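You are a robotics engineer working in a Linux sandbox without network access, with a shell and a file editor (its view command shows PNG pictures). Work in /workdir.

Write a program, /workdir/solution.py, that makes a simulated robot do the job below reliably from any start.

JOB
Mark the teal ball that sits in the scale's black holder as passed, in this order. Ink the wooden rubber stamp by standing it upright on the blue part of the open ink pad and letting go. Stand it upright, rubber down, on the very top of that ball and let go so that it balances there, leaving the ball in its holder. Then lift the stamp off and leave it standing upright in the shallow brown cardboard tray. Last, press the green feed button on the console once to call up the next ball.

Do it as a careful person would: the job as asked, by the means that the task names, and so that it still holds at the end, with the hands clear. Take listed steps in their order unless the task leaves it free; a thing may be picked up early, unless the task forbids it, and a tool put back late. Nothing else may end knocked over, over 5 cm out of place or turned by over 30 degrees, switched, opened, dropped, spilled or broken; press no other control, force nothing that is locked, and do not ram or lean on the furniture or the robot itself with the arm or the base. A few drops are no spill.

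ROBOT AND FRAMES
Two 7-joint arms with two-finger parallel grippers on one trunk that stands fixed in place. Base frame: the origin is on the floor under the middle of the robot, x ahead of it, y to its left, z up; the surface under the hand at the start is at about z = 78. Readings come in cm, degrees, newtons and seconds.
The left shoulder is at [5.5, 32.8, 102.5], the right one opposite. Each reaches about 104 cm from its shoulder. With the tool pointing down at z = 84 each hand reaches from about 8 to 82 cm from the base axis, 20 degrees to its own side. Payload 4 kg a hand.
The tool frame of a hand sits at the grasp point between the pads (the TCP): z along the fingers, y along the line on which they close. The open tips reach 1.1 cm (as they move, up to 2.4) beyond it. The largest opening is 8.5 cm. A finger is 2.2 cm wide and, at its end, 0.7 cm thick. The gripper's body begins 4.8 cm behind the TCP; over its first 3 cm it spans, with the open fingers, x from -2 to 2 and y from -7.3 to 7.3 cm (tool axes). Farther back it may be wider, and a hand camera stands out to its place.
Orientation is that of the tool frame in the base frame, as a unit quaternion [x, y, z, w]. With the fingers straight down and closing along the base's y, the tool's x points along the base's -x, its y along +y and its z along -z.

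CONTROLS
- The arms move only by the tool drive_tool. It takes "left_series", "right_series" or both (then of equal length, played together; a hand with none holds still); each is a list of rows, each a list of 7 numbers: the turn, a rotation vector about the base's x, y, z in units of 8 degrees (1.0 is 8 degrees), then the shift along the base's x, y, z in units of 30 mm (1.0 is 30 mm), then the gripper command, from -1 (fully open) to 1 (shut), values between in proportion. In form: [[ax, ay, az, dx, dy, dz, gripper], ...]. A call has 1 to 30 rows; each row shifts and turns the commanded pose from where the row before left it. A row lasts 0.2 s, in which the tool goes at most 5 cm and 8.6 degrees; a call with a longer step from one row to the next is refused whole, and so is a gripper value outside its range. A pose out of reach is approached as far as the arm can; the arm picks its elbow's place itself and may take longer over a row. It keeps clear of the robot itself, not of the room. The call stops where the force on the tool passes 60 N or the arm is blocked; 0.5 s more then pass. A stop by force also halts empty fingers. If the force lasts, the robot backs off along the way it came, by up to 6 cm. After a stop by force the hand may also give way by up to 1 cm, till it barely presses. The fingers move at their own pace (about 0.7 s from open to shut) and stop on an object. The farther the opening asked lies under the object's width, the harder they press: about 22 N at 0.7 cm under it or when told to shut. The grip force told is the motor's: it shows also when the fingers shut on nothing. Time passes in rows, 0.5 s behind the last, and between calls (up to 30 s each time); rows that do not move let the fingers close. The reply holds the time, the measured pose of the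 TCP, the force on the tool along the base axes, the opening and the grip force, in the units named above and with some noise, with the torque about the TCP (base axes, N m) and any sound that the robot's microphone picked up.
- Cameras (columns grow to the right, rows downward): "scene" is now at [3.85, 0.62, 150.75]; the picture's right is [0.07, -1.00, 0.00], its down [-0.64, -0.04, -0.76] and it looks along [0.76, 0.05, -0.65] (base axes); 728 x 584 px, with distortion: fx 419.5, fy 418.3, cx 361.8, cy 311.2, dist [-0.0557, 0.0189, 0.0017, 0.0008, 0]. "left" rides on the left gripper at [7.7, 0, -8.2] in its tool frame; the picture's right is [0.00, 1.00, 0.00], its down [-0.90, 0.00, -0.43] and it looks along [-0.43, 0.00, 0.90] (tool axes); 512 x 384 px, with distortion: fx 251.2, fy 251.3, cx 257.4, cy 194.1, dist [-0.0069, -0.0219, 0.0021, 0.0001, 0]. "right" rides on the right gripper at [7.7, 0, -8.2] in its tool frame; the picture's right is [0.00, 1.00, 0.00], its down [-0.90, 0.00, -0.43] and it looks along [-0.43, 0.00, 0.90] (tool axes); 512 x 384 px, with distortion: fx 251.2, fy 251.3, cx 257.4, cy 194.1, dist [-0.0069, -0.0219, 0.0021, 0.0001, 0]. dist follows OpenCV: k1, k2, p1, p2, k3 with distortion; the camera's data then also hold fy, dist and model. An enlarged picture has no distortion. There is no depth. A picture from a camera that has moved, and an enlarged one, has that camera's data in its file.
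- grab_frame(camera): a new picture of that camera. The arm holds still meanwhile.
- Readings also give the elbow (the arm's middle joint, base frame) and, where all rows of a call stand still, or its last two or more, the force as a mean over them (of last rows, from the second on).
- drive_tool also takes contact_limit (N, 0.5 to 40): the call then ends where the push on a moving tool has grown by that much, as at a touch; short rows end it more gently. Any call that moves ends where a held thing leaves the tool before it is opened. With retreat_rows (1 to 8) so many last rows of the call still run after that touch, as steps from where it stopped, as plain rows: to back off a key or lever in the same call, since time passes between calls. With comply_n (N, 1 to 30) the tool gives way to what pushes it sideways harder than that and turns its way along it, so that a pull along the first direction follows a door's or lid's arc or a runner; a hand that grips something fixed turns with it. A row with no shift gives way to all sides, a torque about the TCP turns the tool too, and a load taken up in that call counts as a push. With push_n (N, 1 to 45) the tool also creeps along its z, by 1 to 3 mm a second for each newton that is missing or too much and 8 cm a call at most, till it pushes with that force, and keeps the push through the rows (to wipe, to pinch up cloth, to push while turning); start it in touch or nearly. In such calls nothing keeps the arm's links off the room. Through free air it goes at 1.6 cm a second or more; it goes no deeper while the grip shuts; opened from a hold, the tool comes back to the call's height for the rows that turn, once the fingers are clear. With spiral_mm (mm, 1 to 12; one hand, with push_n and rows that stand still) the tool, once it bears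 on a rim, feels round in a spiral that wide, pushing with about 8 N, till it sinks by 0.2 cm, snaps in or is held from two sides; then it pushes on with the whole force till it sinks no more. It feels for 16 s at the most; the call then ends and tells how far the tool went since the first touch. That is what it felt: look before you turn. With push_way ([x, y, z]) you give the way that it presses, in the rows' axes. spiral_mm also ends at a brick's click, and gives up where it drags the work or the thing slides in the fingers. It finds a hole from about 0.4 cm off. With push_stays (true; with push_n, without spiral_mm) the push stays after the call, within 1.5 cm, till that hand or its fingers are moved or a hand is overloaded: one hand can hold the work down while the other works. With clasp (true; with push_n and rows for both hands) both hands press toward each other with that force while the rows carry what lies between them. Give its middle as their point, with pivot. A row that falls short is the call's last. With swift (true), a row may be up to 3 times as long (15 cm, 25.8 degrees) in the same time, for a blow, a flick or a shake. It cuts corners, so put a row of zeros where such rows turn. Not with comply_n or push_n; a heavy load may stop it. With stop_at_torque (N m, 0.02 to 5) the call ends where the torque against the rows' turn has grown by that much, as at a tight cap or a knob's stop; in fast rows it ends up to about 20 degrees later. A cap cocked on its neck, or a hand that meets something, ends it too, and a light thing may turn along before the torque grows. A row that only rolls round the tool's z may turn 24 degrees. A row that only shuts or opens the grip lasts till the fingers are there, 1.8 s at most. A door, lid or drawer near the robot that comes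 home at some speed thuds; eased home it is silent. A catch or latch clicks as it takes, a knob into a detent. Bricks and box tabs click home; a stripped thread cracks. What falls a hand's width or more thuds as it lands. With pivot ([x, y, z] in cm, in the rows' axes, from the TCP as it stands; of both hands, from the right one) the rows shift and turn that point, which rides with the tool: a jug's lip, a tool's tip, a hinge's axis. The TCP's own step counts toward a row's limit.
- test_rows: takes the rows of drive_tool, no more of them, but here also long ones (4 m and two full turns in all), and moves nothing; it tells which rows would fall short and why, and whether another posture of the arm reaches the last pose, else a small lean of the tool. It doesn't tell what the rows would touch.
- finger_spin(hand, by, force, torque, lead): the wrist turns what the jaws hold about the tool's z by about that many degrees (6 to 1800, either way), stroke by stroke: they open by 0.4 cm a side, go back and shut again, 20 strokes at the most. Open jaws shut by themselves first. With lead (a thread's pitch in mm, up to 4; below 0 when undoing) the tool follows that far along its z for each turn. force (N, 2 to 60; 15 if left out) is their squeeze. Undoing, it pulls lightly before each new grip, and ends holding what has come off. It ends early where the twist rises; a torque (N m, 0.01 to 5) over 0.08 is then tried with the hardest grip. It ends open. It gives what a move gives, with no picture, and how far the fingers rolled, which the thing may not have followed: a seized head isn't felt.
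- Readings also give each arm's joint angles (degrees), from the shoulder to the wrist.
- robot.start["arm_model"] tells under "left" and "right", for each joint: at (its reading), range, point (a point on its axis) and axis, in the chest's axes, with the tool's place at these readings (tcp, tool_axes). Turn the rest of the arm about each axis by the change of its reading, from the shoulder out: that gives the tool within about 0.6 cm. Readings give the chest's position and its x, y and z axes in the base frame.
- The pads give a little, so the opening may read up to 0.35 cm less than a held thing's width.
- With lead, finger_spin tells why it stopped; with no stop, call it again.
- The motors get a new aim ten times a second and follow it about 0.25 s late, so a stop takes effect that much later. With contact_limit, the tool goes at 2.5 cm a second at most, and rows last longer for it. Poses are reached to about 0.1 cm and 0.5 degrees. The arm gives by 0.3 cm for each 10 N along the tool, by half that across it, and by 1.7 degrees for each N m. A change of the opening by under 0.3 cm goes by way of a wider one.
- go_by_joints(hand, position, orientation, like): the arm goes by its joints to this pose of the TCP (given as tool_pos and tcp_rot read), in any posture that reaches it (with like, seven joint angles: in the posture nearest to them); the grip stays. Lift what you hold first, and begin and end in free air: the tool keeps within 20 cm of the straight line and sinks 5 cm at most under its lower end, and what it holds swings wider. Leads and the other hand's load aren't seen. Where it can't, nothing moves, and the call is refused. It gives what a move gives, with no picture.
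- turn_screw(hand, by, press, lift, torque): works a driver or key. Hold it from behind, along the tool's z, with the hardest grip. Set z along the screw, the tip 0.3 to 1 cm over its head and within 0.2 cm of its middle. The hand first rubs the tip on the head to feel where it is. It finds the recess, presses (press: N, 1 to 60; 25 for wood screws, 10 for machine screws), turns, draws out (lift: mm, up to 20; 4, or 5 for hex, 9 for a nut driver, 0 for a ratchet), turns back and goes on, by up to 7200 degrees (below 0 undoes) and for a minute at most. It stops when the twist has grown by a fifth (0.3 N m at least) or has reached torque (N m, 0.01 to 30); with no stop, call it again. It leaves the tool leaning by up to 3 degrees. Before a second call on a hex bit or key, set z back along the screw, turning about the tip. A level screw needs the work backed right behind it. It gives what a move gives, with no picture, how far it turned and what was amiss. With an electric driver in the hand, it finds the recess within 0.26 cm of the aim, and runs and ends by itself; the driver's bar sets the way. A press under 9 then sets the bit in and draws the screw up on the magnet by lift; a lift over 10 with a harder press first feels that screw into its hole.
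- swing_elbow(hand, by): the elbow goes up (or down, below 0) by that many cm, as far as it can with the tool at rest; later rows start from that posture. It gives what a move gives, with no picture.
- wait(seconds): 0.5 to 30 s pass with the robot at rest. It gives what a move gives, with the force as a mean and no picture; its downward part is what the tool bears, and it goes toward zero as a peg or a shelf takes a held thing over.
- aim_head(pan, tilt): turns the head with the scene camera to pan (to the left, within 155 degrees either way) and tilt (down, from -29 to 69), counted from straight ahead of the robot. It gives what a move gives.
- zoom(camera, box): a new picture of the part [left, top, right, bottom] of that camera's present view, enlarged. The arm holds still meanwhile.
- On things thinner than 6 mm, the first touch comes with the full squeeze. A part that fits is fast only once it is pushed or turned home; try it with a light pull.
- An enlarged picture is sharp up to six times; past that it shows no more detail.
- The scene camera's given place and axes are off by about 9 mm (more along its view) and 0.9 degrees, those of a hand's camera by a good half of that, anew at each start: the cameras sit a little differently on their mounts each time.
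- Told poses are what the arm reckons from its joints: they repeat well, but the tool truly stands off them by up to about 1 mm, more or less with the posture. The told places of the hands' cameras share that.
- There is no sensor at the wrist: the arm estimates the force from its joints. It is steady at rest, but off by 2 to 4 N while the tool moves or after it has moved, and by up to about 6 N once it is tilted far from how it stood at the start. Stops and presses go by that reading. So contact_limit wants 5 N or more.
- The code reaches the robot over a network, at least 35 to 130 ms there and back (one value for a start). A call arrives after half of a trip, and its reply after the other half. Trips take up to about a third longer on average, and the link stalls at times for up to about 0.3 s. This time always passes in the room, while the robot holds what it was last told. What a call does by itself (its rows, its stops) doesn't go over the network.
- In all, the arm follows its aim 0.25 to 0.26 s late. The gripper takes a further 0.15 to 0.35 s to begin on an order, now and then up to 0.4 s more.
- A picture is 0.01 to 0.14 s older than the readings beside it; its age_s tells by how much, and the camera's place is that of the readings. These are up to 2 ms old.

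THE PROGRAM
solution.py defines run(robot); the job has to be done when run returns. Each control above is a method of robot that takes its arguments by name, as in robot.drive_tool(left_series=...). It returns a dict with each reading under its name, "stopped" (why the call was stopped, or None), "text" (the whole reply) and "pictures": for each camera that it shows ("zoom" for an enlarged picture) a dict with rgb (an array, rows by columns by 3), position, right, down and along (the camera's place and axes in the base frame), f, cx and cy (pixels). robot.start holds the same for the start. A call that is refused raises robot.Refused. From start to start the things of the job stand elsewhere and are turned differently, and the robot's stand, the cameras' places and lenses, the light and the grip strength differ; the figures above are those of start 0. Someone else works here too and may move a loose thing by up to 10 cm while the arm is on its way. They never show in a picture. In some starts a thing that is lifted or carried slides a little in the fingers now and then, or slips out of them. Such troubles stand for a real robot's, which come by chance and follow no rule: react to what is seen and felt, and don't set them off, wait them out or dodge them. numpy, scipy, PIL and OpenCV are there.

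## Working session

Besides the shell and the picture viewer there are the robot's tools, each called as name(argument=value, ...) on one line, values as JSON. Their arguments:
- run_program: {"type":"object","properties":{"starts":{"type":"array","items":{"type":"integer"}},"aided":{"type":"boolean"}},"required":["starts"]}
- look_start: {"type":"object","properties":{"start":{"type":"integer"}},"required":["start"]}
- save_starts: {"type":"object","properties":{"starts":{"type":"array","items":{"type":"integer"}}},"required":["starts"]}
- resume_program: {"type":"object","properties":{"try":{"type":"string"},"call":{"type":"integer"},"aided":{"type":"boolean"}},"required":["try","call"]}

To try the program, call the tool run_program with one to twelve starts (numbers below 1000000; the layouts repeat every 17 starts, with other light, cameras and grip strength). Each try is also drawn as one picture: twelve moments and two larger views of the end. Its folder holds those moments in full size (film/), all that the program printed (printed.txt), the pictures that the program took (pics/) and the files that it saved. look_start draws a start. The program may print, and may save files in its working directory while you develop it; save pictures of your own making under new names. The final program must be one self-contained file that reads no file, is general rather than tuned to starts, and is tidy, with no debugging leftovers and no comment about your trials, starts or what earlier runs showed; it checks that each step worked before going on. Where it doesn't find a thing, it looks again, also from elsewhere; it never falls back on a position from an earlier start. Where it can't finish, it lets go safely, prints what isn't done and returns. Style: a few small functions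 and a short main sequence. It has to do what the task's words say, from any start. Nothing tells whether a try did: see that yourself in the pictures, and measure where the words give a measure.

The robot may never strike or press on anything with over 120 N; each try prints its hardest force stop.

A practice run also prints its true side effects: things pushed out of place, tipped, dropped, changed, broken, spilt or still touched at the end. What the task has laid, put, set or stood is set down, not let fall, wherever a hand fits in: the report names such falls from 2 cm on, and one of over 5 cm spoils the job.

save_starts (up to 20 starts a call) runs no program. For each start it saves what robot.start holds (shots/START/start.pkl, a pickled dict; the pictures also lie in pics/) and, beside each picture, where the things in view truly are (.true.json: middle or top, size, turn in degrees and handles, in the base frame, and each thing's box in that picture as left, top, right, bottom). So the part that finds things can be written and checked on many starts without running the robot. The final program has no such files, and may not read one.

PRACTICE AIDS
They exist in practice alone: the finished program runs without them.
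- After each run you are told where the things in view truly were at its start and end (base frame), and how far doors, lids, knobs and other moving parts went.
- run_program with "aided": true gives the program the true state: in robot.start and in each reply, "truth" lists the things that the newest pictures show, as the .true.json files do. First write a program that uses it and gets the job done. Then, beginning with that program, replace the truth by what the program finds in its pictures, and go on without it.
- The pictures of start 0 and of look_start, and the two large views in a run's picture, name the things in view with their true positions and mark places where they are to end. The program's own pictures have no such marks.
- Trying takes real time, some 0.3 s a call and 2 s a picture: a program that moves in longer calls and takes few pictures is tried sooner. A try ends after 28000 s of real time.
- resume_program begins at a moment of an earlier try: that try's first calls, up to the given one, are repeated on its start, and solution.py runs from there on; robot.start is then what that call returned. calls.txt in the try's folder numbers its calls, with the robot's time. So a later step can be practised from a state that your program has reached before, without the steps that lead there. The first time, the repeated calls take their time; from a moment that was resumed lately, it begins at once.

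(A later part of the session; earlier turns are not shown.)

```bash
cd /workdir; ls; ls dev runs; wc -l dev/part*.py dev/debug.py; cat dev/part1.py
```

```text
dev
pics
runs
shots
solution.py
start0
dev:
a.png
aided1.py
b.png
build.sh
col.py
common.py
core.py
debug.py
ed.py
falls.py
kin.py
lab1.py
lg.sh
m0.png
m1.png
m2.png
meas.py
ml.png
mont.py
mr.png
old
p12.py
part1.py
part2.py
part3.py
pr.sh
summ.py
t_ball.py
t_box.py
t_box2.py
t_btn.py
t_cap.py
t_cast.py
t_det.py
t_fp.py
t_kin.py
t_mask.py
t_model.py
t_pad.py
t_scene.py
t_seek.py
t_show.py
t_teal.py
t_tri.py
t_trk.py
t_views.py
util.py

runs:
002_start0
003_start0
004_start0
005_start0
006_start0
007_start0
008_start1
008_start15
008_start3
008_start6
008_start9
009_start1
009_start3
009_start6
010_start0
011_start1
011_start15
011_start3
011_start6
012_start1
012_start15
012_start3
012_start6
  435 dev/part1.py
  204 dev/part2.py
  428 dev/part3.py
   76 dev/debug.py
 1143 total
"""Ink the stamp, balance it on the ball, stand it in the tray, press FEED.

The right arm does the work. Lengths are in cm and angles in degrees; a pose is
a 4 x 4 matrix, in the base frame unless its name says otherwise.
"""
from collections import namedtuple
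from contextlib import suppress
from itertools import accumulate, product

import cv2
import numpy as np
from numpy.linalg import inv, norm
from scipy.ndimage import map_coordinates
from scipy.optimize import least_squares
from scipy.spatial.transform import Rotation

UP = np.array([0.0, 0.0, 1.0])
MOST_FAILURES = 12

# Sizes of the things and of the hand.
BENCH = 78.0
BALL_RADIUS, HOLDER_HEIGHT = 11.0, BENCH + 35
PAD_TOP, PAD_REACH = BENCH + 1.4, (5.0, 3.1)
TRAY_FLOOR, TRAY_REACH = BENCH + 0.4, (12.0, 12.0)
BUTTON_TOP, BUTTON_WIDTH, BUTTON_SPACING = BENCH + 6.3, 1.8, 4.7
KNOB_HEIGHT, NECK_HEIGHT = 5.7, 3.2
WIDEST, OPEN, NARROW, SHUT = 8.5, 5.4, 3.6, 0.0
FINGER_REACH = 2.4
SIGHT_LINE = np.array([-0.27, 0, 0.96])

# What the arm must keep clear of, as boxes. The station's are measured from the ball's middle,
# and so are the free part of the bench and the points at which a search looks.
ROBOT = np.array([
    [(-8, -4, 0), (2, 4, 150)],                     # mast
    [(-8, -9, 142), (7, 9, 165)],                   # head
    [(-5, 26, 0), (12, 90, 150)],                   # parked left arm
    [(0, 52, 0), (31, 90, 150)],
])
STATION = np.array([
    [(-37.5, -17.0, -120), (-33.0, -13.0, 100)],    # guard post
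    [(-35.0, -16.0, -120), (100.0, -14.5, 100)],    # guard pane
    [(-7.7, -11.0, -120), (100.0, 10.0, -16)],      # scale and its display
    [(-9.0, -9.0, -15), (100.0, 9.0, -8)],          # ball holder
    [(0.0, 0.0, 11), (0.0, 0.0, 18)],               # a stamp on the ball
    [(-7.9, 12.5, -120), (100.0, 90.0, -29)],       # console and tools
    [(1.0, 15.0, -120), (5.0, 20.0, -25.5)],        # emergency stop
    [(20.0, -17.0, -120), (100.0, 90.0, 100)],      # ball feeder
])
FREE_BENCH = np.array([(-42, -13, -50), (-2, 85, 0)])
SEARCH_POINTS = [(-23, 12, -35), (-25, 48, -35), (-14, 24, -35), (-28, 0, -35), (-14, 2, -35)]
PARKED = (22, 68, 118)

# Spheres that cover the hand and the wrist, in the tool frame: middle and radius.
HAND = np.array([
    (0, 3.3, -1.5, 1.2), (0, -3.3, -1.5, 1.2), (0, 4.6, -6, 2.2), (0, -4.6, -6, 2.2),
    (0, 0, -10, 4.2), (0, 0, -15, 4.6), (0, 0, -21, 4.7), (0, 0, -26, 4.7), (0, 0, -31, 6),
    (7.7, 0, -9.5, 3), (5.5, 3, -16, 2.5), (5.5, -3, -16, 2.5),
])

# Views of the ball for calibration: heading from the ball's bearing, pitch, roll, distance.
BALL_VIEWS = [(-20, 35, 0, 42), (-15, 25, -50, 42), (-50, 20, -50, 30),
              (-35, 5, 50, 30), (-15, 50, 50, 30)]


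class Trouble(Exception):
    """A step did not work out."""


# ------------------------------------------------------------------ geometry

def pose(position=(0, 0, 0), rotation=np.eye(3)):
    result = np.eye(4)
    result[:3, :3], result[:3, 3] = rotation, position
    return result


def turn(axes, angles):
    return Rotation.from_euler(axes, angles, degrees=True).as_matrix()


def nudge(change):
    """The pose of a shift and a rotation vector, six numbers in all."""
    return pose(change[:3], Rotation.from_rotvec(change[3:], degrees=True).as_matrix())


def apply(frame, points):
    return np.asarray(points) @ frame[:3, :3].T + frame[:3, 3]


def shifted(frame, offset):
    return pose(offset) @ frame


def pointing(heading, pitch, roll=0):
    """Tool axes for fingers that point pitch degrees below the level, camera on top."""
    return turn("ZYZ", (heading, 90 + pitch, 180 + roll))


def tilt(frame):
    return np.degrees(np.arccos(np.clip(frame[2, 2], -1, 1)))


def yaw(frame):
    return np.degrees(np.arctan2(frame[1, 0], frame[0, 0]))


def box(xs, ys, zs):
    return np.array(list(product(xs, ys, zs)), float)


def box_distance(points, low, high):
    """How far points lie outside a box; below zero inside it."""
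    beyond = np.maximum(low - points, points - high)
    return norm(np.maximum(beyond, 0), axis=-1) + np.minimum(beyond.max(axis=-1), 0)


def grid(reach, axes=np.eye(3)):
    """Shifts along the first two of some axes."""
    return box(*[np.linspace(-reach, reach, 17)] * 2, (0,)) @ axes.T


def turned(*profile):
    """Corner points of a round body, from (height, radius) pairs."""
    angles = np.radians(np.arange(0, 360, 12))
    return np.array([(r * np.cos(a), r * np.sin(a), z) for z, r in profile for a in angles])


# -------------------------------------------------------------------- vision

# A thing is a union of convex parts, of which the first shows its colour. Its size is about its
# radius, its rests are the ways it can stand or lie on the bench, its play is how far a fit may
# stray from a guess (three shifts, three turns), and its bulk are the boxes to keep clear of.
Thing = namedtuple("Thing", "name colour size parts rests play bulk")
STAMP = Thing(
    "stamp", "brown", 4,
    [turned((4.0, 0.6), (5.5, 1.42), (6.57, 1.52), (7.4, 0.94)), turned((1.7, 0.8), (4.0, 0.6)),
     box((-2.91, 2.91), (-1.41, 1.41), (0.15, 1.73))],
    [pose((0, 0, BENCH + height), turn("z", angle) @ axes) for height, axes, span in
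     ((0.2, np.eye(3), 180), (1.6, turn("x", 89), 360), (3.4, turn("y", 105), 360))
     for angle in range(0, span, 15)],
    (1, 1, 0.7, 6, 6, 20), [])
PAD = Thing(
    "ink pad", "blue", 5,
    [box((-5.15, 5.15), (-3.2, 3.2), (0,)), box((-5.45, 5.45), (3.8, 10.85), (-1.4, -0.8))],
    [pose((0, 0, PAD_TOP), turn("z", angle)) for angle in range(0, 360, 10)],
    (2, 2, 0.03, 0.1, 0.1, 30),
    [[(-5.5, -3.6, -5), (5.5, 3.6, 0)], [(-5.5, 3.6, -5), (5.5, 10.9, -0.8)]])
TRAY = Thing(
    "tray", "brown", 12, [box((-12.7, 12.7), (-12.7, 12.7), (-0.4, 3.6))],
    [pose((0, 0, TRAY_FLOOR), turn("z", angle)) for angle in range(0, 90, 6)],
    (2, 2, 0.03, 0.1, 0.1, 30),
    [[(-12.7, -12.7, -5), (12.7, 12.7, 0)],
     *([(side, -12.7, -5), (side + 0.5, 12.7, 3.6)] for side in (-12.7, 12.2)),
     *([(-12.7, side, -5), (12.7, side + 0.5, 3.6)] for side in (-12.7, 12.2))])
HELD_STAMP = STAMP._replace(play=(0.8, 0.1, 0.8, 2, 10, 2))


def chroma(rgb):
    """Per pixel, how much redder than blue and how much greener than both it is."""
    r, g, b = np.log(blurred(rgb, 0.7) + 8).transpose(2, 0, 1)
    return np.dstack([r - b, g - (r + b) / 2])


def blurred(image, pixels):
    return cv2.GaussianBlur(image.astype(np.float32), (0, 0), pixels)


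def grown(mask, pixels):
    return cv2.dilate(mask.astype(np.uint8), np.ones((2 * pixels + 1,) * 2, np.uint8)) > 0


def pixels_of(mask):
    return np.argwhere(mask)[:, ::-1].astype(float)


def sample(image, pixels):
    """An image's values at any array of pixel places; beyond its border, the nearest ones."""
    columns, rows = np.moveaxis(np.round(pixels).astype(int), -1, 0)
    return image[rows.clip(0, image.shape[0] - 1), columns.clip(0, image.shape[1] - 1)]


def camera_pose(data):
    axes = Rotation.from_matrix(np.array([data["right"], data["down"], data["along"]]).T)
    return pose(data["position"], axes.as_matrix())


def finger_parts(width):
    """Convex parts, in the tool frame, that cover the fingers with a little to spare."""
    inner = width / 2 - 0.15
    tip = FINGER_REACH + 0.2 - 1.2 * (width / WIDEST) ** 2
    finger = [box((-1.3, 1.3), (inner, inner + 1.7), (tip - 6, tip)),
              np.vstack([box((-2.1, 2.1), (inner + 0.3, inner + 2.6), (tip - 4,)),
                         box((-2.1, 2.1), (1.0, 7.5), (-6.5,))])]
    return finger + [part * (1, -1, 1) for part in finger]


class Picture:
    """A picture freed of lens distortion and colour cast, with its camera's pose."""

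    def __init__(self, data, cast, correction=np.eye(4)):
        self.lens = np.array([[data["f"], 0, data["cx"]],
                              [0, data.get("fy", data["f"]), data["cy"]], [0, 0, 1.0]])
        self.rgb = cv2.undistort(data["rgb"], self.lens, np.array(data.get("dist", np.zeros(5))))
        self.pose = camera_pose(data) @ correction
        warm, green = (chroma(self.rgb) - cast).transpose(2, 0, 1)
        self.masks = {"brown": (warm > 0.3) & (green > -0.1) & (green < 0.2),
                      "blue": (warm < -0.45) & (green < 0.1),
                      "teal": (warm < -0.4) & (green > 0.17),
                      "green": (green > 0.35) & (abs(warm) < 0.9)}
        self.hidden = ~self.rgb.any(axis=2)
        self.hidden[[0, -1], :] = self.hidden[:, [0, -1]] = True
        self.hidden = grown(self.hidden, 3)

    def project(self, points):
        local = apply(inv(self.pose), points)
        return (local @ self.lens.T)[..., :2] / np.maximum(local[..., 2:], 0.5)

    def scale(self, point):
        """Pixels per cm at a point's distance."""
        return self.lens[0, 0] / max(apply(inv(self.pose), point)[2], 5)

    def on_level(self, pixels, height):
        """The points at a height that these pixels look at."""
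        rays = np.insert(pixels, 2, 1, axis=-1) @ inv(self.lens).T @ self.pose[:3, :3].T
        return self.pose[:3, 3] + rays * (height - self.pose[2, 3]) / rays[..., 2:]

    def draw(self, parts, frame):
        """The silhouette of convex parts."""
        canvas = np.zeros(self.hidden.shape, np.uint8)
        for part in parts:
            corners = np.round(self.project(apply(frame, part)) * 8).astype(np.int32)
            cv2.fillConvexPoly(canvas, cv2.convexHull(corners), 1, shift=3)
        return canvas > 0

    def blobs(self, colour):
        mask = (self.masks[colour] & ~self.hidden).astype(np.uint8)
        count, labels, stats, _ = cv2.connectedComponentsWithStats(mask)
        return [labels == i for i in range(1, count) if stats[i, cv2.CC_STAT_AREA] >= 12]

    def edges(self, blur):
        """Per pixel a complex number: up to 1 near a sharp edge, at twice its normal's angle."""
        def slope(width):
            down, across = np.gradient(blurred(np.log(self.rgb + 20.0), width), axis=(0, 1))
            return across + 1j * down

        fine, coarse = slope(0.7 + blur / 4), slope(3 + blur)
        sharp = np.maximum((fine * (fine - coarse).conj()).real.sum(axis=2), 0) * ~self.hidden
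        field = (fine ** 2).sum(axis=2) / ((abs(fine) ** 2).sum(axis=2) + 1e-9)
        field *= sharp / (sharp + (0.02 / (1 + blur / 3)) ** 2)
        field = (blurred(field.real, blur) + 1j * blurred(field.imag, blur)) * (1 + blur / 2)
        return field / np.maximum(abs(field), 1)


def outline(picture, thing, frame):
    """Points of the thing along its silhouette, and the outward normals there in the picture."""
    spacing = picture.scale(frame[:3, 3]) * thing.size / 16
    points, normals = [], []
    for part in thing.parts:
        pixels = picture.project(apply(frame, part))
        ring = cv2.convexHull(pixels.astype(np.float32), returnPoints=False).ravel()
        ring = np.r_[ring, ring[0]]
        sides = np.diff(pixels[ring], axis=0)
        lengths = np.r_[0, np.cumsum(norm(sides, axis=1))]
        along = np.arange(spacing / 2, lengths[-1], spacing)
        sides = sides[np.searchsorted(lengths, along) - 1]
        points.append(np.transpose([np.interp(along, lengths, axis) for axis in part[ring].T]))
        normals.append(sides[:, ::-1] * (1, -1) / norm(sides, axis=1, keepdims=True))
    points, normals = np.vstack(points), np.vstack(normals)
    beyond = picture.project(apply(frame, points)) + (2 + spacing / 4) * normals
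    outer = ~sample(picture.draw(thing.parts, frame), beyond)
    if (inv(frame) @ picture.pose)[2, 3] < 0:
        outer &= points[:, 2] > 0.3     # seen from below, the rubber blurs the lowest edges
    return points[outer], normals[outer]


def agreement(edges, pixels, normals):
    """How well the picture's edges at some pixels run across the given normals, up to 1."""
    return (sample(edges, pixels) * (normals @ (1, -1j)) ** 2).real


def middle_of(thing, frame):
    return apply(frame, thing.parts[0].mean(axis=0))


def fit(picture, thing, guess, axes):
    """Move a thing's pose, along and about the axes, until its outline lies on edges."""
    about, x = pose(middle_of(thing, guess), axes), np.zeros(6)
    layers = np.dstack([blurred(picture.rgb, 1), blurred(picture.masks[thing.colour], 2)])

    def moved(x):
        return about @ nudge(x * thing.play) @ inv(about) @ guess

    def misfit(x):
        gaps = ((picture.project(apply(moved(x), points)) - targets) * normals).sum(axis=1)
        return np.r_[np.sign(gaps) * np.sqrt(np.log1p((gaps * 4 / reach) ** 2)) * weights, x]

    for share in (0.2, 0.1, 0.05, 0.03):
        reach = int(share * thing.size * picture.scale(guess[:3, 3])) + 2
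        offsets = np.arange(-reach - 1.0, reach + 2)[:, None]
        points, normals = outline(picture, thing, moved(x))
        across = picture.project(apply(moved(x), points))[:, None] + offsets * normals[:, None]
        seen = ~sample(picture.hidden, across)
        profiles = cv2.remap(layers, across.astype(np.float32), None, cv2.INTER_LINEAR)
        steps = profiles[:, :-2] - profiles[:, 2:]
        contrast = norm(steps[..., :3], axis=2)
        merit = contrast / (contrast + 15) * (1 + 2 * np.maximum(steps[..., 3], 0))
        merit *= (1 - 0.5 * (offsets[1:-1, 0] / reach) ** 2) * seen[:, 1:-1]
        targets = across[np.arange(len(points)), merit.argmax(axis=1) + 1]
        weights = np.minimum(2 * merit.max(axis=1), 1) * seen[:, reach + 1]
        x = least_squares(misfit, x, max_nfev=8).x
    return moved(x)


def likeness(picture, thing, frame, edges, in_view):
    """How much the picture looks like the thing at a pose, up to 1.

    At least the share in_view of its outline has to show for the full score.
    """
    points, normals = outline(picture, thing, frame)
    pixels = picture.project(apply(frame, points))
    marks = agreement(edges, pixels, normals)[~sample(picture.hidden, pixels)]
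    body = picture.masks[thing.colour][picture.draw(thing.parts[:1], frame) & ~picture.hidden]
    coloured = min(1, body.sum() / (0.7 * body.size + 1))
    return coloured * marks.sum() / max(len(marks), in_view * len(pixels), 1)


def seek(picture, thing, guesses, shifts, axes=np.eye(3), in_view=0.2, least=0.55):
    """The pose, near one of the shifted guesses, at which the picture shows the thing; or None."""
    blur = np.median([picture.scale(guess[:3, 3]) for guess in guesses]) * thing.size / 20
    edges, coloured = picture.edges(blur), picture.masks[thing.colour] | picture.hidden
    tries = []
    for guess in guesses:
        points, normals = outline(picture, thing, guess)
        pixels = picture.project(apply(guess, points) + shifts[:, None])
        scores = agreement(edges, pixels, normals).sum(axis=1) / max(len(points), 1)
        scores *= 1 + sample(coloured, picture.project(middle_of(thing, guess) + shifts))
        scores -= 0.05 * norm(shifts, axis=1) / thing.size
        tries.append((scores.max(), shifted(guess, shifts[scores.argmax()])))
    tries.sort(key=lambda scored: -scored[0])
    fits = [fit(picture, thing, guess, axes) for score, guess in tries[:6] if score > 0.1]
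    edges = picture.edges(0.5 + blur / 3)
    scores = [likeness(picture, thing, found, edges, in_view) for found in fits]
    return fits[np.argmax(scores)] if max(scores, default=0) > least else None


def track(picture, thing, guess):
    """The thing's pose if it shows close to the guess, else None."""
    return seek(picture, thing, [guess], grid(thing.size / 2))


def detect(picture, thing, ball):
    """The pose of a thing that rests anywhere on the free part of the bench, or None."""
    spots = picture.on_level(pixels_of(picture.masks[thing.colour] & ~picture.hidden), BENCH + 1.5)
    spots, width = spots[box_distance(spots - ball, *FREE_BENCH) < 0], 1.5 * thing.size
    cells, counts = np.unique((spots / width).round() * width, axis=0, return_counts=True)
    guesses = [shifted(rest, (cell - middle_of(thing, rest)) * (1, 1, 0))
               for cell, rest in product(cells[counts > 10], thing.rests)]
    return seek(picture, thing, guesses, grid(width / 2), in_view=1) if guesses else None


def detect_ball(picture):
    """The middle of the teal ball at the holder's height, roughly if it is half hidden."""
    teal = picture.blobs("teal")
    if sum(map(np.sum, teal)) < 300:
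        return None
    middle, _ = cv2.minEnclosingCircle(pixels_of(np.any(teal, axis=0)).astype(np.float32))
    rough = picture.on_level(np.array(middle), HOLDER_HEIGHT)
    ball = measure_ball(picture, rough, 5)
    return rough if ball is None or abs(ball[2] - HOLDER_HEIGHT) > 3 else ball


def measure_ball(picture, guess, reach):
    """The ball's middle from its outline, sought within reach cm of the guess; or None."""
    origin = picture.pose[:3, 3]
    axis = (guess - origin) / norm(guess - origin)
    cone = np.arcsin(BALL_RADIUS / norm(guess - origin))
    side = np.cross(axis, picture.pose[:3, 0])
    across = np.array([side, np.cross(axis, side)]) / norm(side)
    bearings = np.radians(np.arange(0, 360, 1.5))
    spokes = np.c_[np.cos(bearings), np.sin(bearings), np.ones_like(bearings)]
    pixel = 1 / picture.lens[0, 0]
    count = int(cone * reach / BALL_RADIUS / pixel) + 2

    # Edge strength along spokes that cross the expected outline.
    angles = cone + pixel * np.arange(-2 * count, 2 * count + 1)
    rays = (axis * np.cos(angles)[:, None]
            + (spokes[:, :2] @ across)[:, None] * np.sin(angles)[:, None])
    at = picture.project(origin + 50 * rays).transpose(2, 0, 1)[::-1]
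    smooth = blurred(picture.rgb, 0.8)
    colours = np.dstack([map_coordinates(smooth[..., c], at, order=1) for c in range(3)])
    visible = map_coordinates(picture.hidden * 1.0, at, order=0, cval=1) == 0
    edges = norm(np.gradient(colours, axis=1), axis=2) * visible

    # The circle that most spokes vote for.
    steps = np.unique(np.linspace(-count, count, 41).round())
    circles = np.array(list(product(steps, steps, steps[abs(steps) <= count / 3 + 1])))
    votes = cv2.blur(edges / (edges + 6), (count // 20 * 2 + 1, 1))
    columns = np.clip(circles @ spokes.T + 2 * count, 0, 4 * count).round().astype(int)
    rows = np.arange(len(spokes))
    circle = circles[votes[rows, columns].sum(axis=1).argmax()]

    # The cone through the edges next to that circle.
    for window in (count // 20 + 3, 3, 2):
        expected = np.clip(spokes @ circle + 2 * count, window + 1, 4 * count - window - 1)
        nearby = expected.round().astype(int)[:, None] + np.arange(-window, window + 1)
        peak = nearby[rows, edges[rows[:, None], nearby].argmax(axis=1)]
        before, top, after = (edges[rows, peak + k] for k in (-1, 0, 1))
        good = (top > 3) & (top >= before) & (top > after) & (before * after > 0)
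        if good.sum() < 70:
            return None
        offset = (peak + (after - before) / np.maximum(4 * top - 2 * (before + after), 1e-6))[good]
        circle = least_squares(lambda c: spokes[good] @ c + 2 * count - offset, circle,
                               loss="cauchy", f_scale=0.5).x
    angle = (cone + pixel * (offset - 2 * count))[:, None]
    rim = axis * np.cos(angle) + spokes[good, :2] @ across * np.sin(angle)
    best = least_squares(lambda m: (norm(np.cross(rim, m), axis=1) - BALL_RADIUS) / norm(m) / pixel,
                         guess - origin, loss="cauchy", f_scale=0.5)
    return origin + best.x if (abs(best.fun) < 1).sum() > 70 else None


def detect_button(picture):
    """The top of the FEED button, the green one beside the blue one; or None."""
    def buttons(colour):
        for blob in picture.blobs(colour):
            spots = picture.on_level(pixels_of(blob), BUTTON_TOP - 0.4)
            widths = 4 * np.sqrt(np.linalg.eigvalsh(np.cov(spots[:, :2].T)) + 1e-9)
            if 0.7 * BUTTON_WIDTH < widths[0] and widths[1] < 2.2 * BUTTON_WIDTH:
                yield spots.mean(axis=0) + 0.4 * UP

    for green, blue in product(buttons("green"), buttons("blue")):
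        if abs(norm(green - blue) - BUTTON_SPACING) < 0.7:
            return pose(green)
    return None
```

```bash
cd /workdir; cat dev/part2.py
```

```text
# ------------------------------------------------------------------- planning

def spin(axis, angles):
    """Turns about one axis, for an array of angles of any shape."""
    return turn(axis, np.reshape(angles, (-1, 1))).reshape(np.shape(angles) + (3, 3))


def link_axes(joints):
    """The axes of the arm's seven links, for any number of postures."""
    angles = np.moveaxis(joints * (1, 1, -1, 1, -1, 1, -1), -1, 0)
    return list(accumulate(map(spin, "zyzyzyz", angles), np.matmul))


class Planner:
    """The right arm's kinematics, and postures and routes that keep it clear of the room."""

    def __init__(self, start):
        model = start["arm_model"]["right"]
        points = np.array(model["point"] + [model["tcp"]]) + start["chest position"]
        axes = link_axes(np.array(model["at"]))
        self.shoulder = np.r_[points[0, :2], points[1, 2]]
        links = np.diff([self.shoulder, *points[[2, 3, 5, 7]]], axis=0)
        self.links = [link @ axes[i] for i, link in zip((1, 2, 3, 6), links)]
        self.limits = np.array(model["range"]).T
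        self.ball = None
        self.places = {}                # where the things were last seen, by name
        self.random = np.random.default_rng(0)

    def bearing(self, point):
        return np.degrees(np.arctan2(*(point - self.shoulder)[1::-1]))

    def forward(self, joints):
        """Elbow, wrist, tool position and tool axes."""
        axes = link_axes(joints)
        elbow = self.shoulder + axes[1] @ self.links[0] + axes[2] @ self.links[1]
        wrist = elbow + axes[3] @ self.links[2]
        return elbow, wrist, wrist + axes[6] @ self.links[3], axes[6] * (-1, -1, 1)

    def postures(self, tools):
        """Joint angles for tool poses: three places of the elbow, two flips of the wrist."""
        hand = tools[..., :3, :3] * (-1, -1, 1)
        reach = tools[..., :3, 3] - hand @ self.links[3] - self.shoulder
        bends, found = np.arange(180.0, -1, -1), []
        for swivel in (-30, 0, 30):
            arm = self.links[1] + spin("y", bends) @ self.links[2]
            arm = self.links[0] + arm @ spin("z", swivel)
            x, y, z, bend = (np.interp(norm(reach, axis=-1), norm(arm, axis=1), values)
                             for values in (*arm.T, bends))
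            out = np.sqrt(np.maximum((reach[..., :2] ** 2).sum(axis=-1) - y ** 2, 0))
            first = np.degrees(np.arctan2(reach[..., 1], reach[..., 0]) - np.arctan2(y, out))
            second = np.degrees(np.arctan2(out, reach[..., 2]) - np.arctan2(x, z))
            joints = np.stack([first, second, swivel + 0 * bend, bend * (out > 0), x, x, x], -1)
            rest = link_axes(joints)[3].swapaxes(-1, -2) @ hand
            joints[..., 4] = -np.degrees(np.arctan2(rest[..., 1, 2], rest[..., 0, 2]))
            joints[..., 5] = np.degrees(np.arccos(np.clip(rest[..., 2, 2], -1, 1)))
            joints[..., 6] = -np.degrees(np.arctan2(rest[..., 2, 1], -rest[..., 2, 0]))
            found += [joints, joints * (1, 1, 1, 1, 1, -1, 1) + (0, 0, 0, 0, 180, 0, 180)]
        return (np.array(found) + 180) % 360 - 180

    def supports(self, points):
        """How far points lie from each thing that the stamp may rest on."""
        found = [points[..., 2] - BENCH, norm(points - self.ball, axis=-1) - BALL_RADIUS]
        for thing in (PAD, TRAY):
            if self.places.get(thing.name) is not None:
                local = apply(inv(self.places[thing.name]), points)
                found.append(np.min([box_distance(local, *b) for b in thing.bulk], axis=0))
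        return found

    def distances(self, points):
        """How far points lie from each obstacle, of which the bench is the first."""
        fixed = [box_distance(points, *corners) for corners in (*ROBOT, *(STATION + self.ball))]
        return np.stack(self.supports(points) + fixed, axis=-1)

    def grounded(self, stamp, eye):
        """A stamp's pose, drawn along the line of sight until it is out of what it rests on."""
        way, points = eye - stamp[:3, 3], np.vstack([np.zeros(3), *STAMP.parts])
        for _ in range(3):
            depth = -np.min(self.supports(apply(stamp, points)))
            stamp = shifted(stamp, max(depth, 0) * way / norm(way))
        return stamp

    def gaps(self, joints, spheres=HAND):
        """The arm's distance from each obstacle."""
        elbow, wrist, tcp, axes = (a[..., None, :] for a in self.forward(joints))
        centres = np.concatenate([
            self.shoulder + np.array([[0.5], [0.75], [1.0]]) * (elbow - self.shoulder),
            elbow + np.array([[0.25], [0.5], [0.75]]) * (wrist - elbow),
            tcp + spheres[:, :3] @ axes[..., 0, :].swapaxes(-1, -2)], axis=-2)
        radii = np.r_[5.2, 5.2, 7.5, 5, 4.8, 4.8, spheres[:, 3]]
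        return (self.distances(centres) - radii[:, None]).min(axis=-2)

    def judge(self, ways):
        """For each way, a row of tool poses, the postures it can begin in and their costs."""
        joints = self.postures(np.array(ways)).swapaxes(0, 1)
        slack = np.concatenate([joints - self.limits[0], self.limits[1] - joints,
                                abs(joints[..., [3, 5]]) - 12], axis=-1).min(axis=2) / 4
        good = (slack.min(axis=-1) > 0.7) & (np.ptp(joints, axis=2).max(axis=-1) < 90)
        room = np.c_[self.gaps(joints[good]).min(axis=1), slack[good]]
        costs = np.full(good.shape, np.inf)
        costs[good] = np.where(room < 0.7, np.inf, np.maximum(7 - room, 0) ** 2).sum(axis=-1)
        return joints[:, :, 0], costs

    def straightening(self, start, goal):
        """The change of posture that keeps the tool on the straight line half way along."""
        middle = (start + goal) / 2
        tips = self.forward(np.vstack([start, goal, middle, middle + np.eye(7)]))[2]
        return np.linalg.pinv((tips[3:] - tips[2]).T) @ (tips[:2].mean(axis=0) - tips[2])

    def route(self, start, goal, load):
        """Postures from start to goal that stay clear; a load goes low and straight if it can."""
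        spheres = HAND if load is None else np.vstack([HAND, (*load, 3.3)])
        shares = np.linspace(0, 1, 31)[:, None]
        straight = start + shares * (goal - start)
        bulge = np.minimum(1, np.minimum(shares, 1 - shares) * 3)
        first, last = self.gaps(straight[[0, -1]], spheres) - 0.3
        enough = np.r_[13 if load is None else 3, np.full(len(first) - 1, 4 if load is None else 3)]
        wanted = np.minimum(np.minimum(first + 15 * shares, last + 15 * (1 - shares)), enough)
        plain = np.zeros(7) if load is None else 0.9 * self.straightening(start, goal)
        detours = plain[None]
        for spread in (30, 30, 20, 20, 10, 5, 0):
            routes = np.clip(straight + detours[:, None] * bulge, *self.limits)
            gaps = self.gaps(routes, spheres)
            lack = np.maximum(wanted - gaps, 0).max(axis=-1).sum(axis=-1)
            best = (lack + norm(detours - plain, axis=1) / 10).argmin()
            if lack[best] < 0.3 and (len(detours) == 1 or spread < 10):
                break
            steps = self.random.normal(size=(120, 7)) * (self.random.random((120, 7)) < 0.5)
            steps *= self.random.random((120, 1))
            detours = detours[best] + spread * np.vstack([np.zeros(7), steps])
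        if (gaps[best] < np.minimum(wanted - 1.5, wanted / 2)).any():
            raise Trouble("there is no clear way for the arm")
        return routes[best, [10, 20, 30] if norm(detours[best]) > 2 else [30]]

    def free_spots(self):
        """Ways to stand the stamp in the middle part of the bench, where there is most room."""
        points = box(range(-27, -18, 2), range(0, 25, 2), (0,)) + (*self.ball[:2], BENCH)
        return spots_on(pose(points[self.distances(points)[:, 1:].min(axis=1).argmax()]))


def spots_on(base, angles=range(0, 360, 15)):
    return [base @ pose(rotation=turn("z", angle)) for angle in angles]


def effort(postures, others):
    """A cost for going from one posture to another."""
    return abs(postures - others).max(axis=-1) / 8


def entry(tool, distance=10):
    """Where the tool stands before it closes in on a pose, and after it has left it."""
    way = tool[:3, 2] - UP
    return shifted(tool, -distance * way / norm(way))


def way_in(tool):
    return [entry(tool), entry(tool, 5), tool]


def way_over_ball(tool):
    """A level way in, from far enough back for the camera to see the ball's outline."""
    ahead = turn("z", np.degrees(np.arctan2(tool[1, 2], tool[0, 2])))[:, 0]
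    return [shifted(tool, 4 * UP - 20 * ahead), shifted(tool, 2.5 * UP), entry(tool), tool]


def way_off(tool):
    """The way of a hand that has taken the stamp: up, and from the ball also back."""
    return way_over_ball(tool)[1::-1] if tool[2, 3] > HOLDER_HEIGHT else [shifted(tool, 5 * UP)]


def viewpoint(point, axes, distance):
    """The tool pose from which the hand's camera sees a point above the fingers."""
    return pose(point - axes @ (np.array([7.7, 0, -8.2]) + distance * SIGHT_LINE), axes)


def grips_on(stamp):
    """Tool poses that can take the stamp, each with the opening to close in with."""
    if tilt(stamp) < 45:
        return [(stamp @ pose(KNOB_HEIGHT * UP, pointing(heading, pitch)), OPEN)
                for heading in range(0, 360, 15) for pitch in (20, 27, 45, 60, 75, 90)]
    downward = np.degrees(np.arctan2(-stamp[2, 1], -stamp[2, 0]))
    holds = [(KNOB_HEIGHT + 0.6, pitch, OPEN) for pitch in (-45, -30, -15, 0, 18, 25, 35, 45, 60)]
    holds += [(NECK_HEIGHT, pitch, NARROW) for pitch in (-12, 0, 12)]
    grips = []
    for (height, pitch, opening), roll in product(holds, (0, 180)):
        tool = stamp @ pose(height * UP, pointing(downward, pitch, roll))
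        # Hold back far enough for the fingertips to stay off whatever the stamp lies on.
        back = 2.25 - (1.25 - 1.1 * abs(tool[2, 0])) / max(-tool[2, 2], 0.1)
        if back < 1.7:
            grips.append((tool @ pose(-back * UP), opening))
    return grips


def lying_spots(point, held):
    """Poses in which the held stamp lies at a point with its knob towards the robot."""
    axis = held[:3, 2]
    down = np.cross(axis, (0, 1, 0))
    down *= np.sign(down[2] + 1e-9) / norm(down)
    level = np.array([-axis, np.cross(down, axis), -down]) @ held[:3, :3]
    middle = pose(-NECK_HEIGHT * UP)
    height = -apply(pose(rotation=level) @ middle, np.vstack(STAMP.parts))[:, 2].min()
    return [pose(point + height * UP, turn("z", angle) @ level) @ middle
            for angle in range(-30, 31, 15)]
```

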